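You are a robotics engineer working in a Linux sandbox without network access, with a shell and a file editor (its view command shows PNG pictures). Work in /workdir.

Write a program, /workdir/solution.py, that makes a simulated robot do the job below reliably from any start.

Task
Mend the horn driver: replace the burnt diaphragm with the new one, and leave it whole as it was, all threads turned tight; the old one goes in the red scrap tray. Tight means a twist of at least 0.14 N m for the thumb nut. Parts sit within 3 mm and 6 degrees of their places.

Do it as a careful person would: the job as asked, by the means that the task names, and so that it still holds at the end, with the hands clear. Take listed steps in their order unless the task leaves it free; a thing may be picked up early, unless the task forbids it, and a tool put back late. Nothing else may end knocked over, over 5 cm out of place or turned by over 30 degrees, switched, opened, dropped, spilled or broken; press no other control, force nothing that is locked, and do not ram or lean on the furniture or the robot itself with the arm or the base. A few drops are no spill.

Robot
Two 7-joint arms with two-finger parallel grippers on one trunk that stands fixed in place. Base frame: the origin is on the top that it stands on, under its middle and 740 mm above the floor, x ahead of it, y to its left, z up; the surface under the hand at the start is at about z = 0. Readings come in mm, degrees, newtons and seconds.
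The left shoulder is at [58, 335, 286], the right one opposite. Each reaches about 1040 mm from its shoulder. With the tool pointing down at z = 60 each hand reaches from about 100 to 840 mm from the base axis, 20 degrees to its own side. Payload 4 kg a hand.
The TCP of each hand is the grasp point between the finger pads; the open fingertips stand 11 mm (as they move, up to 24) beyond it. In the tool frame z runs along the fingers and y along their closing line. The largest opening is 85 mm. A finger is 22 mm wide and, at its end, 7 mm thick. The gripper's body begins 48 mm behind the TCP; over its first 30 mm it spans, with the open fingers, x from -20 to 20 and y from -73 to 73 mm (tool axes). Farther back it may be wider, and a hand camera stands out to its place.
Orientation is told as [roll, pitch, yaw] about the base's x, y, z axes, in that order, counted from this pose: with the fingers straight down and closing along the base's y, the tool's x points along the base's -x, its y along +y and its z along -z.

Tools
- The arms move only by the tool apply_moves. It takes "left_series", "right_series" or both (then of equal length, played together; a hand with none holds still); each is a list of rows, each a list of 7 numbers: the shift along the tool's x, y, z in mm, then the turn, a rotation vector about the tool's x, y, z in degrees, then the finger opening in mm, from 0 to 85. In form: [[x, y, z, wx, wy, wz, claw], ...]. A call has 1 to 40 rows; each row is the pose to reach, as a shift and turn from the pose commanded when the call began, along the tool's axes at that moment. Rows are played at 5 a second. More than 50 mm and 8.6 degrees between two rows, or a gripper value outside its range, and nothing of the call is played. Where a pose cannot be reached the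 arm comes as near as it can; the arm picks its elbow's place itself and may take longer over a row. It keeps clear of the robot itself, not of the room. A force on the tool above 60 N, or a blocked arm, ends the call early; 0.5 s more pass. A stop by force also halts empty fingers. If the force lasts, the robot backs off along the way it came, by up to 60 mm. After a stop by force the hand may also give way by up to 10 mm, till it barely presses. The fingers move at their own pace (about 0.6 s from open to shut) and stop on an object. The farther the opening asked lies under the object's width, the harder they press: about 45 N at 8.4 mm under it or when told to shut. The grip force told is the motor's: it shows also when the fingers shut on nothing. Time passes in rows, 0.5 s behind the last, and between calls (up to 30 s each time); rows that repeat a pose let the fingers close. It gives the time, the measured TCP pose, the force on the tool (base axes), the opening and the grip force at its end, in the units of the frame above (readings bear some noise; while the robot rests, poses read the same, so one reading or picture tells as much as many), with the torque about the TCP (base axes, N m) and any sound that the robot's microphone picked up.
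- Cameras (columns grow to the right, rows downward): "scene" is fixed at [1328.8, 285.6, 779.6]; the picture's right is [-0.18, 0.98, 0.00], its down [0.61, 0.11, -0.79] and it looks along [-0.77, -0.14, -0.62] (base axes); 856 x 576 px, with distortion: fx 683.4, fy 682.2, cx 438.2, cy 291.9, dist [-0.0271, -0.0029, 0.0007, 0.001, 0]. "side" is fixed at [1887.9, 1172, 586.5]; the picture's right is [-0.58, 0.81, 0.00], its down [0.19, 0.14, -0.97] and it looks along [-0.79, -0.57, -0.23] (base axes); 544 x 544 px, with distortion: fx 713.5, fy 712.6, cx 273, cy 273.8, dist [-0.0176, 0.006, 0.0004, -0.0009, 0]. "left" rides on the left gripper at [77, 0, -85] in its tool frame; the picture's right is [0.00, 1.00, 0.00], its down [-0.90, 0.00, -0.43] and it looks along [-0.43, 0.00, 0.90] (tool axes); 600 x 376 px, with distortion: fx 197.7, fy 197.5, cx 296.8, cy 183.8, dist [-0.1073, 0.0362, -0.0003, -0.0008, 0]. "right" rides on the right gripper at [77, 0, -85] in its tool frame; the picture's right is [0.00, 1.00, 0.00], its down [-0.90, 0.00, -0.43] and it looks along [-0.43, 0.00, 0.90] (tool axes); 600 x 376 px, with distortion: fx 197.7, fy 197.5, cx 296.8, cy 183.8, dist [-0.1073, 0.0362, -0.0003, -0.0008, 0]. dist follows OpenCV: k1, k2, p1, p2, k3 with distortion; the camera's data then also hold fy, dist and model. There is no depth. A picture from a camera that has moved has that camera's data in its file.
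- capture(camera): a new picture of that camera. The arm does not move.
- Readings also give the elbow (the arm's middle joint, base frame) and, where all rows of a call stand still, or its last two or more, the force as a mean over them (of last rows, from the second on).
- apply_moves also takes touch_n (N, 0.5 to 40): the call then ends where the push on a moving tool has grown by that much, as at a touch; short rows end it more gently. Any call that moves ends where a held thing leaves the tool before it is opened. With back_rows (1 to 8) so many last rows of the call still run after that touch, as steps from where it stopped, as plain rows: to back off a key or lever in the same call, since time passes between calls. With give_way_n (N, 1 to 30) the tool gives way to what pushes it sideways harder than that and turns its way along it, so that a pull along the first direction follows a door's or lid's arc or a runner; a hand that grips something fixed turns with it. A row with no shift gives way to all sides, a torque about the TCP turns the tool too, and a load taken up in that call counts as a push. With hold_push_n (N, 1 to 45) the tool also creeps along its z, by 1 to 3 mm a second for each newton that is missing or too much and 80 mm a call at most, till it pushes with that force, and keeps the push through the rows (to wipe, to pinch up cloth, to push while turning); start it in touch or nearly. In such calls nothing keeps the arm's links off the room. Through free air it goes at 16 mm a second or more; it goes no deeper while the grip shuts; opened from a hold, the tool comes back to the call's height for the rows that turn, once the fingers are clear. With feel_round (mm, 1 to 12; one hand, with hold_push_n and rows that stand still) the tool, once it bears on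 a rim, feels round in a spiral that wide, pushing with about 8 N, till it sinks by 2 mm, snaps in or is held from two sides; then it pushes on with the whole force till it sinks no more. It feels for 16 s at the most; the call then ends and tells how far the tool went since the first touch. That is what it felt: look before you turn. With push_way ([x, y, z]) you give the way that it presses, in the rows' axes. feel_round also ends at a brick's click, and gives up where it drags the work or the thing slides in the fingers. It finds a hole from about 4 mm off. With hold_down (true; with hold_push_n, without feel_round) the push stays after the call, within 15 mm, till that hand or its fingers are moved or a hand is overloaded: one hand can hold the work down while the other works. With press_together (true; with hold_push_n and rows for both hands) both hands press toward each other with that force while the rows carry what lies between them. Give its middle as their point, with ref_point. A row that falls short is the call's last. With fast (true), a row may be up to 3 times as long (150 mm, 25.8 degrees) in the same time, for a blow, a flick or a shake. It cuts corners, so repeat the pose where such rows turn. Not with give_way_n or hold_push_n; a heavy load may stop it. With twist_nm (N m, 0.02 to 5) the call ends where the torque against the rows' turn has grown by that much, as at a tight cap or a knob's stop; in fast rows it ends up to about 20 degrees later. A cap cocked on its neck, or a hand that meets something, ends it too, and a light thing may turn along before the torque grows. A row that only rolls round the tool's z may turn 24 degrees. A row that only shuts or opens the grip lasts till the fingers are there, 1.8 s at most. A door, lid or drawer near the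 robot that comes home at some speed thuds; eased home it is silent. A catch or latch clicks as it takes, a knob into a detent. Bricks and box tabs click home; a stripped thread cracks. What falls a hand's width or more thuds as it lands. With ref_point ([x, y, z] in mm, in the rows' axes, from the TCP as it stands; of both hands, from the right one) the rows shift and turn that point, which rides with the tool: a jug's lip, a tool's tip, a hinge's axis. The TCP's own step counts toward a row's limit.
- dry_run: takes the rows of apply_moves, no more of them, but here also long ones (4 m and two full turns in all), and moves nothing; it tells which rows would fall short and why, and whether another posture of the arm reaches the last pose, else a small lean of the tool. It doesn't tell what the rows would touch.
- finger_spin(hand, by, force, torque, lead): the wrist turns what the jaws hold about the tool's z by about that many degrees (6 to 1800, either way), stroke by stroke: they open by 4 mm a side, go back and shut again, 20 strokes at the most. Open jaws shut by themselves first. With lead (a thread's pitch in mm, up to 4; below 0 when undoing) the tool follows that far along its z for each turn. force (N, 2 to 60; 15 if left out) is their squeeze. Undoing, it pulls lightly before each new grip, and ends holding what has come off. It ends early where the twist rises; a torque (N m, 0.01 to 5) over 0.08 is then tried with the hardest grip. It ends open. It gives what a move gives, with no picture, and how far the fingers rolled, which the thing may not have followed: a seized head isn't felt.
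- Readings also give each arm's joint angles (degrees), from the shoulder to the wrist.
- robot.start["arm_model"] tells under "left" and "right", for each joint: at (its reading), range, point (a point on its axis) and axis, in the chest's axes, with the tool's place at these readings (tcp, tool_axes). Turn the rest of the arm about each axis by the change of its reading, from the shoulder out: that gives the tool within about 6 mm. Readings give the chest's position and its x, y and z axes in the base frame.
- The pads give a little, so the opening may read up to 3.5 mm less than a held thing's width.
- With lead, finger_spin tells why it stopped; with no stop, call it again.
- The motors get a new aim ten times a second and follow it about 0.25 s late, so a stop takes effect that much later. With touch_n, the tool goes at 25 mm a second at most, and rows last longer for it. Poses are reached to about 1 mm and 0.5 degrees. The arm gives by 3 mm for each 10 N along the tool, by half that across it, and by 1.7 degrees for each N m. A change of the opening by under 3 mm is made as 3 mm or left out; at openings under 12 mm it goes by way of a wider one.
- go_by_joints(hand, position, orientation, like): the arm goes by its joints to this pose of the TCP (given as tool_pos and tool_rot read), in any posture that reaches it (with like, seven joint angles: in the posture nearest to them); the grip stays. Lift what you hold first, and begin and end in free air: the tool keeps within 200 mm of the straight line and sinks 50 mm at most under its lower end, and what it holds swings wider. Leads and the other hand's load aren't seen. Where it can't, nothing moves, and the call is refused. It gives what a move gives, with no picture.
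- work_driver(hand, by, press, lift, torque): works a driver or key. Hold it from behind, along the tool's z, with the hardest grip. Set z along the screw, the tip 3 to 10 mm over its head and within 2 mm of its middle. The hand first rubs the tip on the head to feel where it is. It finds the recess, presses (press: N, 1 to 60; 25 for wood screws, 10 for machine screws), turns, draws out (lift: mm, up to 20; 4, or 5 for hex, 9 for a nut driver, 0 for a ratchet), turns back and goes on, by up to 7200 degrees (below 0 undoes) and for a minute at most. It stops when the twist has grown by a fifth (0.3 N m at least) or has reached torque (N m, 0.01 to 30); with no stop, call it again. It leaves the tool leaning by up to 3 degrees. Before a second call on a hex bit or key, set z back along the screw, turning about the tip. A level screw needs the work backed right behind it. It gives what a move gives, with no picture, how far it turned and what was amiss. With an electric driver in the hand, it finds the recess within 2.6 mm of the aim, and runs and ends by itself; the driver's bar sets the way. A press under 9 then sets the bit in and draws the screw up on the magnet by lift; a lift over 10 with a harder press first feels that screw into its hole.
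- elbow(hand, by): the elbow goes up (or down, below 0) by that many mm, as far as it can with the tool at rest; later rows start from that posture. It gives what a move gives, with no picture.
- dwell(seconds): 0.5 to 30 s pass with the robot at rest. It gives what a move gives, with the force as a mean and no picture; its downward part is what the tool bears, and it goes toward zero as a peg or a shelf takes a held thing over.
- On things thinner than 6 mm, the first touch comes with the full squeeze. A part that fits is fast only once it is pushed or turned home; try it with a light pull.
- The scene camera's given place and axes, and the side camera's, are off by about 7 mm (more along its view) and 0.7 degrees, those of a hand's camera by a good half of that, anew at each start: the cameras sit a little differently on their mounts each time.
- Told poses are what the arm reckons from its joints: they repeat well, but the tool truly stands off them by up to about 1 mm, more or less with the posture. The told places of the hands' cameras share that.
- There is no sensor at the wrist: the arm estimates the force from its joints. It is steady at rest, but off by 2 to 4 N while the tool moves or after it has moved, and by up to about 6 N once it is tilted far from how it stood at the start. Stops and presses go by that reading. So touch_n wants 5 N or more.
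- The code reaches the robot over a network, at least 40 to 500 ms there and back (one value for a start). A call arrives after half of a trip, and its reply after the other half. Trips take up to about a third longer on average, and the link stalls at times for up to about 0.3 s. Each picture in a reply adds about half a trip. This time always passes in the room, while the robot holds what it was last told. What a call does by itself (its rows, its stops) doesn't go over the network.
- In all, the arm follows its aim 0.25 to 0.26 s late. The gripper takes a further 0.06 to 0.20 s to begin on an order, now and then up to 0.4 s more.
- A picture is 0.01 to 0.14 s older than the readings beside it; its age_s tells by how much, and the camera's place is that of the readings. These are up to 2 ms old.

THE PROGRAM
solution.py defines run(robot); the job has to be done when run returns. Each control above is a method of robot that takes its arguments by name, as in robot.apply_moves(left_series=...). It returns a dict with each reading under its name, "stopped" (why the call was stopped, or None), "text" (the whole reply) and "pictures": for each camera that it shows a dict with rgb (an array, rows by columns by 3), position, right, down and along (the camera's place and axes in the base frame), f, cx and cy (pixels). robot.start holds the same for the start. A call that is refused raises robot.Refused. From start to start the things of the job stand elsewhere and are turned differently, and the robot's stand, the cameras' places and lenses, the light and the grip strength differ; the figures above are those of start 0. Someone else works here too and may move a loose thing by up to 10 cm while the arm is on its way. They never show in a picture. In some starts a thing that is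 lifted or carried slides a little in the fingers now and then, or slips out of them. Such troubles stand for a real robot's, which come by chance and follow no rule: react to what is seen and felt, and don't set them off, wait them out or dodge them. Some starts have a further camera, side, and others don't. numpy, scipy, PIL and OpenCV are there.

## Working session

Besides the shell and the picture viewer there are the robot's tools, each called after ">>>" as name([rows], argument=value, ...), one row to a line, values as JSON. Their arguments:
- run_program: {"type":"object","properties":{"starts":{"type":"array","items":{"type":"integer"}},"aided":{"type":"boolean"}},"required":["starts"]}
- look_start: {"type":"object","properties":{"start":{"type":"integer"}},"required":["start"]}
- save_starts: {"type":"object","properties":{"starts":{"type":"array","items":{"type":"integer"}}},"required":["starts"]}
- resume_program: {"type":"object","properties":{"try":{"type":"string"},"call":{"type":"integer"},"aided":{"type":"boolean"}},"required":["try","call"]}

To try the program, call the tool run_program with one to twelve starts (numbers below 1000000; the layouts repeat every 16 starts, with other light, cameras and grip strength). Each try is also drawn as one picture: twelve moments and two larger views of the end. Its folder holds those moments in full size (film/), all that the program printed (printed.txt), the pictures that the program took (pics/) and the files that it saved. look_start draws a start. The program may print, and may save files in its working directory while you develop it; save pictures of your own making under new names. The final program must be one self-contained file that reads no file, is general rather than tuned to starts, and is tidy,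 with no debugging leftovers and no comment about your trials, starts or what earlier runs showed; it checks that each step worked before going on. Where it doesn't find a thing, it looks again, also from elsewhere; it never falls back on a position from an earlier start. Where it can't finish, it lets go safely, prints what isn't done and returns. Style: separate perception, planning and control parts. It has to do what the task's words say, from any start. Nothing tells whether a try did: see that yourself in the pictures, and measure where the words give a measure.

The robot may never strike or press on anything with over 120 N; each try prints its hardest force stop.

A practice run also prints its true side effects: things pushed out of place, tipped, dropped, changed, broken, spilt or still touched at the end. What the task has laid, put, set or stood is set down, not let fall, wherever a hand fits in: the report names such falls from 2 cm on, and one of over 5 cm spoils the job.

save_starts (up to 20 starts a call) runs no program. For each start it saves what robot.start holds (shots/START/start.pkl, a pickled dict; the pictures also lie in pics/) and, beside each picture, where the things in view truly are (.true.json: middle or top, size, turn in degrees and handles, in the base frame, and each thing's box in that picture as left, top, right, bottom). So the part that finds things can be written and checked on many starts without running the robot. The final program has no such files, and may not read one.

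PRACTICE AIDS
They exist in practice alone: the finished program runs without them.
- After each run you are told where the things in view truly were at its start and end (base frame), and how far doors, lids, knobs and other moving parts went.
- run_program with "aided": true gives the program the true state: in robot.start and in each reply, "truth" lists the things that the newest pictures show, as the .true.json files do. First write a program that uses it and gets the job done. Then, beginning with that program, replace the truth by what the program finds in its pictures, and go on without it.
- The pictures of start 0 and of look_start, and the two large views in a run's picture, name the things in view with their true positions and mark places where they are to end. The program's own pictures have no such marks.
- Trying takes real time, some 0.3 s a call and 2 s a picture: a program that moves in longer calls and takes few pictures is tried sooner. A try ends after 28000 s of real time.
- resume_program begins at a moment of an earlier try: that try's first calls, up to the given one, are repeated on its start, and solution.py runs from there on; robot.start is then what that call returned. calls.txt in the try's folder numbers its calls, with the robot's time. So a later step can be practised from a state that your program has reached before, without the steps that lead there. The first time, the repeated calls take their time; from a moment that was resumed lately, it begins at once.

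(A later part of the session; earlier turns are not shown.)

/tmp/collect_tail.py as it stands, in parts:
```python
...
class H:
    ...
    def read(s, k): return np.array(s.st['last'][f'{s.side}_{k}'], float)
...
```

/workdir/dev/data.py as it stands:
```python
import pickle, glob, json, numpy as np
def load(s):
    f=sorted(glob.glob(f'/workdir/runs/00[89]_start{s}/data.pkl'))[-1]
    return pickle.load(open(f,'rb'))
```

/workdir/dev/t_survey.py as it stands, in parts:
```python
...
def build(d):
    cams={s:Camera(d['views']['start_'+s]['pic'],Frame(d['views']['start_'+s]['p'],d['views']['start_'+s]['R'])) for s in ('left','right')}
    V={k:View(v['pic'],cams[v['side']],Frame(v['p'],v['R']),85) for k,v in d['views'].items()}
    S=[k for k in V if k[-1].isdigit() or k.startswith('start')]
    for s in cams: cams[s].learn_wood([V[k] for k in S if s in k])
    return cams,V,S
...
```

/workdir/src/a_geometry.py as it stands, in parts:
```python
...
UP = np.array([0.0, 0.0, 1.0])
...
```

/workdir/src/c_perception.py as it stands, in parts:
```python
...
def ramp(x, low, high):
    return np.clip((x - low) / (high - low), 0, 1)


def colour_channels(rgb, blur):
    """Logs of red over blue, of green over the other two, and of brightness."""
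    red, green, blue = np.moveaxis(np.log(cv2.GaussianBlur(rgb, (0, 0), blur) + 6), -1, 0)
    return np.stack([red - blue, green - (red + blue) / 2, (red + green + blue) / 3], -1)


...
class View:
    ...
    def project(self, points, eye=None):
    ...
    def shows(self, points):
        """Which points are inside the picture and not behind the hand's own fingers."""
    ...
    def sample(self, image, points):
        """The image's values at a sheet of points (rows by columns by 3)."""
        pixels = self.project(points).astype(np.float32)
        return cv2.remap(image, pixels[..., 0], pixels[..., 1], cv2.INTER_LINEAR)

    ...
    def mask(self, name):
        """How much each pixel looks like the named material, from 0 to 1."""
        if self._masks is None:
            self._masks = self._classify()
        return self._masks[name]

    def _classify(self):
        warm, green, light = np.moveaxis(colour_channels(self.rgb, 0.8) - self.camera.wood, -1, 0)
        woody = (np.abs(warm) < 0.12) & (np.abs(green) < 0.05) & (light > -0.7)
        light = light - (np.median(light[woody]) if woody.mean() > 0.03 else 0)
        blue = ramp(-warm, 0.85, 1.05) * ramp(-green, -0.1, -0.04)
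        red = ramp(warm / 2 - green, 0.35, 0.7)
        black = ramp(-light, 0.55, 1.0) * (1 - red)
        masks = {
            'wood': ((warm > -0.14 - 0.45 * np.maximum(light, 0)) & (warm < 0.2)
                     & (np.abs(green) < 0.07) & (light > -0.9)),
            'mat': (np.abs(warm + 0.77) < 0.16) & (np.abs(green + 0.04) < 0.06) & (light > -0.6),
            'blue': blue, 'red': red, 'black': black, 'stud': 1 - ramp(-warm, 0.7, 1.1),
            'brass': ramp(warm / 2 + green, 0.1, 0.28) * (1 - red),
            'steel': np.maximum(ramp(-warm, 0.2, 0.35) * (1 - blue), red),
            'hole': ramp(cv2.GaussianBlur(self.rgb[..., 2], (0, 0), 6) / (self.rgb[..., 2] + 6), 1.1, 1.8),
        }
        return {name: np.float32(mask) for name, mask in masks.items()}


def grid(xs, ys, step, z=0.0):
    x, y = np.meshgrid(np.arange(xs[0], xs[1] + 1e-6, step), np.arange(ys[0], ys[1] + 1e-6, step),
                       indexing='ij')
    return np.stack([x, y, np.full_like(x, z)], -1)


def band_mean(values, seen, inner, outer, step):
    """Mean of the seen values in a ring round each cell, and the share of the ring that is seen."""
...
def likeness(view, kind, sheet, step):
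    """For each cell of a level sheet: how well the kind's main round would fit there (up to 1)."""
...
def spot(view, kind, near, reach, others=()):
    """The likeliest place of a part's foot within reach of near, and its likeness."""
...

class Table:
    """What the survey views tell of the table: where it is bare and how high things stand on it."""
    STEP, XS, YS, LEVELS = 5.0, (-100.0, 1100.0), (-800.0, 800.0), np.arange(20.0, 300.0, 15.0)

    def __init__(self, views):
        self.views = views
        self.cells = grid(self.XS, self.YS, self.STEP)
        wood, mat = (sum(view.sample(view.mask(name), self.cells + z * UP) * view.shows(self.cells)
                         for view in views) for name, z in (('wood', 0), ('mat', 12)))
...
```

View /tmp/a.png

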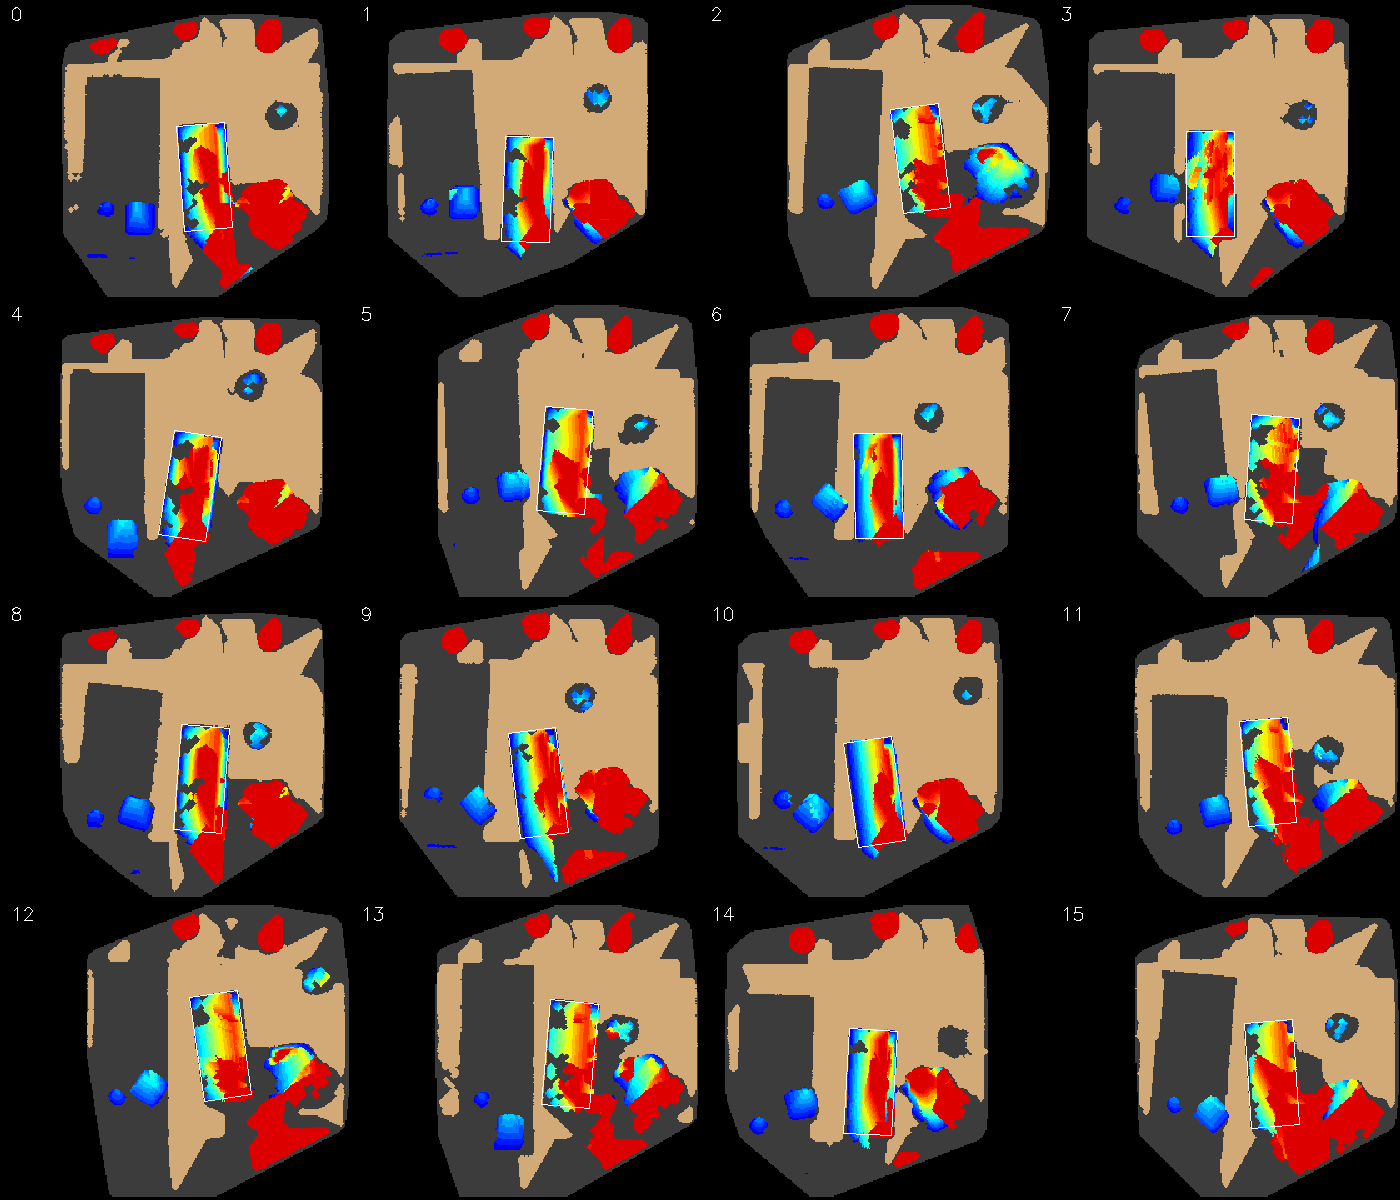

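```bash
cd /workdir; python3 - <<'E'
s=open('src/c_perception.py').read()
i=s.index('class Table:')
s=s[:i]+'''def convex_patch(cells):
    """The convex outline of the largest patch of set cells, filled."""
    cells = ndimage.binary_closing(ndimage.binary_opening(cells, iterations=4), iterations=4)
    labels, count = ndimage.label(cells)
    filled = np.zeros(cells.shape, np.uint8)
    if count:
        patch = np.argwhere(labels == 1 + np.argmax(np.bincount(labels.ravel())[1:]))
        cv2.fillConvexPoly(filled, cv2.convexHull(np.int32(patch[:, ::-1])), 1)
    return filled > 0


class Table:
    """What the survey views tell of the table: where it is bare and how high things stand on it."""
    STEP, XS, YS, LEVELS = 5.0, (-100.0, 1100.0), (-800.0, 800.0), np.arange(20.0, 300.0, 15.0)

    def __init__(self, views):
        self.views = views
        self.cells = grid(self.XS, self.YS, self.STEP)
        mat = convex_patch(self._votes([view.mask('mat') for view in views]) > 1.5)
        self.mat = ndimage.binary_dilation(mat, iterations=4)
        bare = [self._bare_pixels(view) for view in views]
        votes = self._votes(bare)
        self.extent = convex_patch(votes > 1.5)
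        self.wood = ndimage.binary_opening(votes > 2.5, iterations=2) & self.extent & ~self.mat
        covered = (votes < 0.7) & ndimage.binary_erosion(self.extent, iterations=4)
        covered = ndimage.binary_closing(ndimage.binary_opening(covered, iterations=2), iterations=2)
        self.covered = ndimage.binary_dilation(ndimage.binary_fill_holes(covered))
        self.heights = self._carve([cv2.erode(image, np.ones((5, 5))) for image in bare])

    def _votes(self, images):
        sheet = self.cells + 4 * UP
        return sum(view.sample(image, sheet) * view.shows(sheet) for view, image in zip(self.views, images))

    def _bare_pixels(self, view):
        """Pixels of wood, and those of the mat's colour that lie on the mat."""
        on_mat = np.zeros(view.rgb.shape[:2], np.float32)
        points = self.cells[self.mat]
        for x, y in view.project(points[view.shows(points)]):
            on_mat[int(y), int(x)] = 1
        bare = np.maximum(view.mask('wood'), view.mask('mat') * cv2.dilate(on_mat, np.ones((5, 5))))
        bare = cv2.morphologyEx(bare, cv2.MORPH_CLOSE, np.ones((3, 3)))
        return cv2.morphologyEx(bare, cv2.MORPH_OPEN, np.ones((5, 5)))

    def _carve(self, bare):
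        """Air is free where a ray through it ends on bare table; the rest may be an obstacle."""
        heights = np.zeros(self.covered.shape)
        standing = self.covered
        for z in self.LEVELS:
            sheet = self.cells + z * UP
            free = np.any([view.sample(image, sheet) > 0.5 for view, image in zip(self.views, bare)], 0)
            standing = ~free & self.covered & ndimage.binary_dilation(standing, iterations=3)
            heights[standing] = z + 15
        return heights

    def find(self, kind, foot):
        """Where the views agree on a thing of this kind that stands alone; None if nowhere."""
        sheet = grid(self.XS, self.YS, self.STEP / 2, foot + kind.rounds[0].top)
        scores = [cv2.dilate(likeness(view, kind, sheet, self.STEP / 2), np.ones((3, 3)))[::2, ::2]
                  for view in self.views]
        alone, _ = band_mean(self.heights < 90, np.ones(self.covered.shape),
                             kind.radius + 20, kind.radius + 45, self.STEP)
        score = np.sort(scores, 0)[-3:].mean(0) * ramp(alone, 0.45, 0.7)
        score = ndimage.gaussian_filter(score * ndimage.binary_dilation(self.covered, iterations=2), 0.7)
        best = np.unravel_index(np.argmax(score), score.shape)
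        self.dbg = score, best
        return self.cells[best] + foot * UP if score[best] > 0.15 else None


'''
s=s.replace("red = ramp(warm / 2 - green, 0.35, 0.7)","red = ramp(warm / 2 - green, 0.3, 0.6)").replace("black = ramp(-light, 0.55, 1.0) * (1 - red)","black = np.maximum(ramp(-light, 0.1, 1.0) * (1 - blue), 0) * (1 - red)")
s=s.replace("np.maximum(ramp(-light, 0.1, 1.0) * (1 - blue), 0) * (1 - red)","ramp(-light, 0.1, 1.0) * (1 - blue) * (1 - red)")
s=s.replace("colour_channels(self.rgb, 0.8)","colour_channels(self.rgb, 0.7)")
open('src/c_perception.py','w').write(s)
E
rm -f /tmp/a.png; python3 dev/t_survey.py | cut -c1-85
```

```text
0 ['  8.6 0.74/0.17', '  2.8 0.14/0.14', '  3.2 0.64/0.38'] leaflet miss 13 4.2s [0.0
1 ['  5.0 0.76/0.14', '  9.2 0.21/0.14', '  5.0 0.58/0.27'] leaflet miss 8 3.4s [0.07
2 ['  2.2 0.74/0.18', '  5.1 0.33/0.12', '  5.4 0.70/0.25'] leaflet miss 9 3.2s [0.04
3 ['  2.2 0.76/0.13', '  8.2 0.22/0.10', '  7.6 0.70/0.18'] leaflet miss 11 3.2s [0.0
4 ['  2.8 0.76/0.14', '  2.8 0.31/0.17', '  8.5 0.64/0.24'] leaflet miss 14 3.5s [0.0
5 ['  2.8 0.69/0.17', '  2.2 0.35/0.14', '  2.2 0.71/0.23'] leaflet miss 13 3.6s [0.0
6 ['  5.7 0.65/0.12', '  6.1 0.32/0.18', ' 10.6 0.75/0.24'] leaflet miss 8 3.7s [0.03
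7 ['  4.1 0.72/0.17', '  4.2 0.35/0.11', '  4.5 0.73/0.23'] leaflet miss 13 3.5s [0.0
8 ['  4.5 0.73/0.17', '  7.2 0.23/0.12', '  7.1 0.59/0.24'] leaflet miss 9 3.7s [0.03
9 ['  4.5 0.72/0.16', '  0.0 0.35/0.09', '  5.1 0.71/0.23'] leaflet miss 10 3.7s [0.0
10 ['  5.0 0.74/0.15', '  4.2 0.25/0.11', '  2.2 0.59/0.48'] leaflet miss 15 3.7s [0.
11 ['  2.2 0.71/0.13', '  5.4 0.29/0.11', ' 14.4 0.68/0.30'] leaflet miss 14 3.7s [0.
12 ['  8.6 0.46/0.18', '  3.2 0.36/0.13', '  2.0 0.70/0.24'] leaflet miss 14 3.7s [0.
13 ['  1.4 0.74/0.15', '  7.2 0.30/0.16', '  7.3 0.68/0.26'] leaflet miss 11 3.5s [0.
14 ['  3.0 0.75/0.11', '  3.6 0.23/0.11', '  1.4 0.59/0.31'] leaflet miss 10 3.6s [0.
15 ['  5.0 0.74/0.15', '  3.0 0.38/0.11', ' 13.4 0.73/0.17'] leaflet miss 13 3.7s [0.
```

```bash
cd /workdir; cat > /tmp/t.py <<'E'
exec(open('dev/t_survey.py').read().split("if __name__")[0])
rows=[]
for s in (0,1,14):
    d=load(s); cams,V,S=build(d); c=np.array(d['truth']['new diaphragm']['centre']); ims=[]
    for k in ('start_right','right0','right1','right2','right3'):
        v=V[k]; p,sc=spot(v,DIAPHRAGM,np.array([c[0],c[1],20]),30); print(s,k,(p-c)[:2].round(),round(sc,2),end=' | ')
        sh=grid(c[0]+np.array([-50,50]),c[1]+np.array([-50,50]),1,32)
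        ims.append(np.hstack([v.sample(v.rgb,sh)[...,::-1],np.dstack([v.sample(v.mask('black'),sh)*255,v.shows(sh)*60,v.sample(v.mask('red'),sh)*255])]))
    print(); rows.append(np.hstack(ims))
cv2.imwrite('/tmp/a.png',np.uint8(np.vstack(rows)))
E
python3 /tmp/t.py
```

```text
0 start_right [-70. -70.] 0.0 | 0 right0 [-18.  12.] 0.24 | 0 right1 [-2. 14.] 0.2 | 0 right2 [ 4. -2.] 0.48 | 0 right3 [-12. -10.] 0.4 | 
1 start_right [-70. -70.] 0.0 | 1 right0 [-70. -70.] 0.0 | 1 right1 [ 0. 16.] 0.15 | 1 right2 [ 6. -2.] 0.31 | 1 right3 [-8. -6.] 0.68 | 
14 start_right [-70. -70.] 0.0 | 14 right0 [-70. -70.] 0.0 | 14 right1 [-70. -70.] 0.0 | 14 right2 [4. 8.] 0.56 | 14 right3 [-8.  0.] 0.63 | 
```

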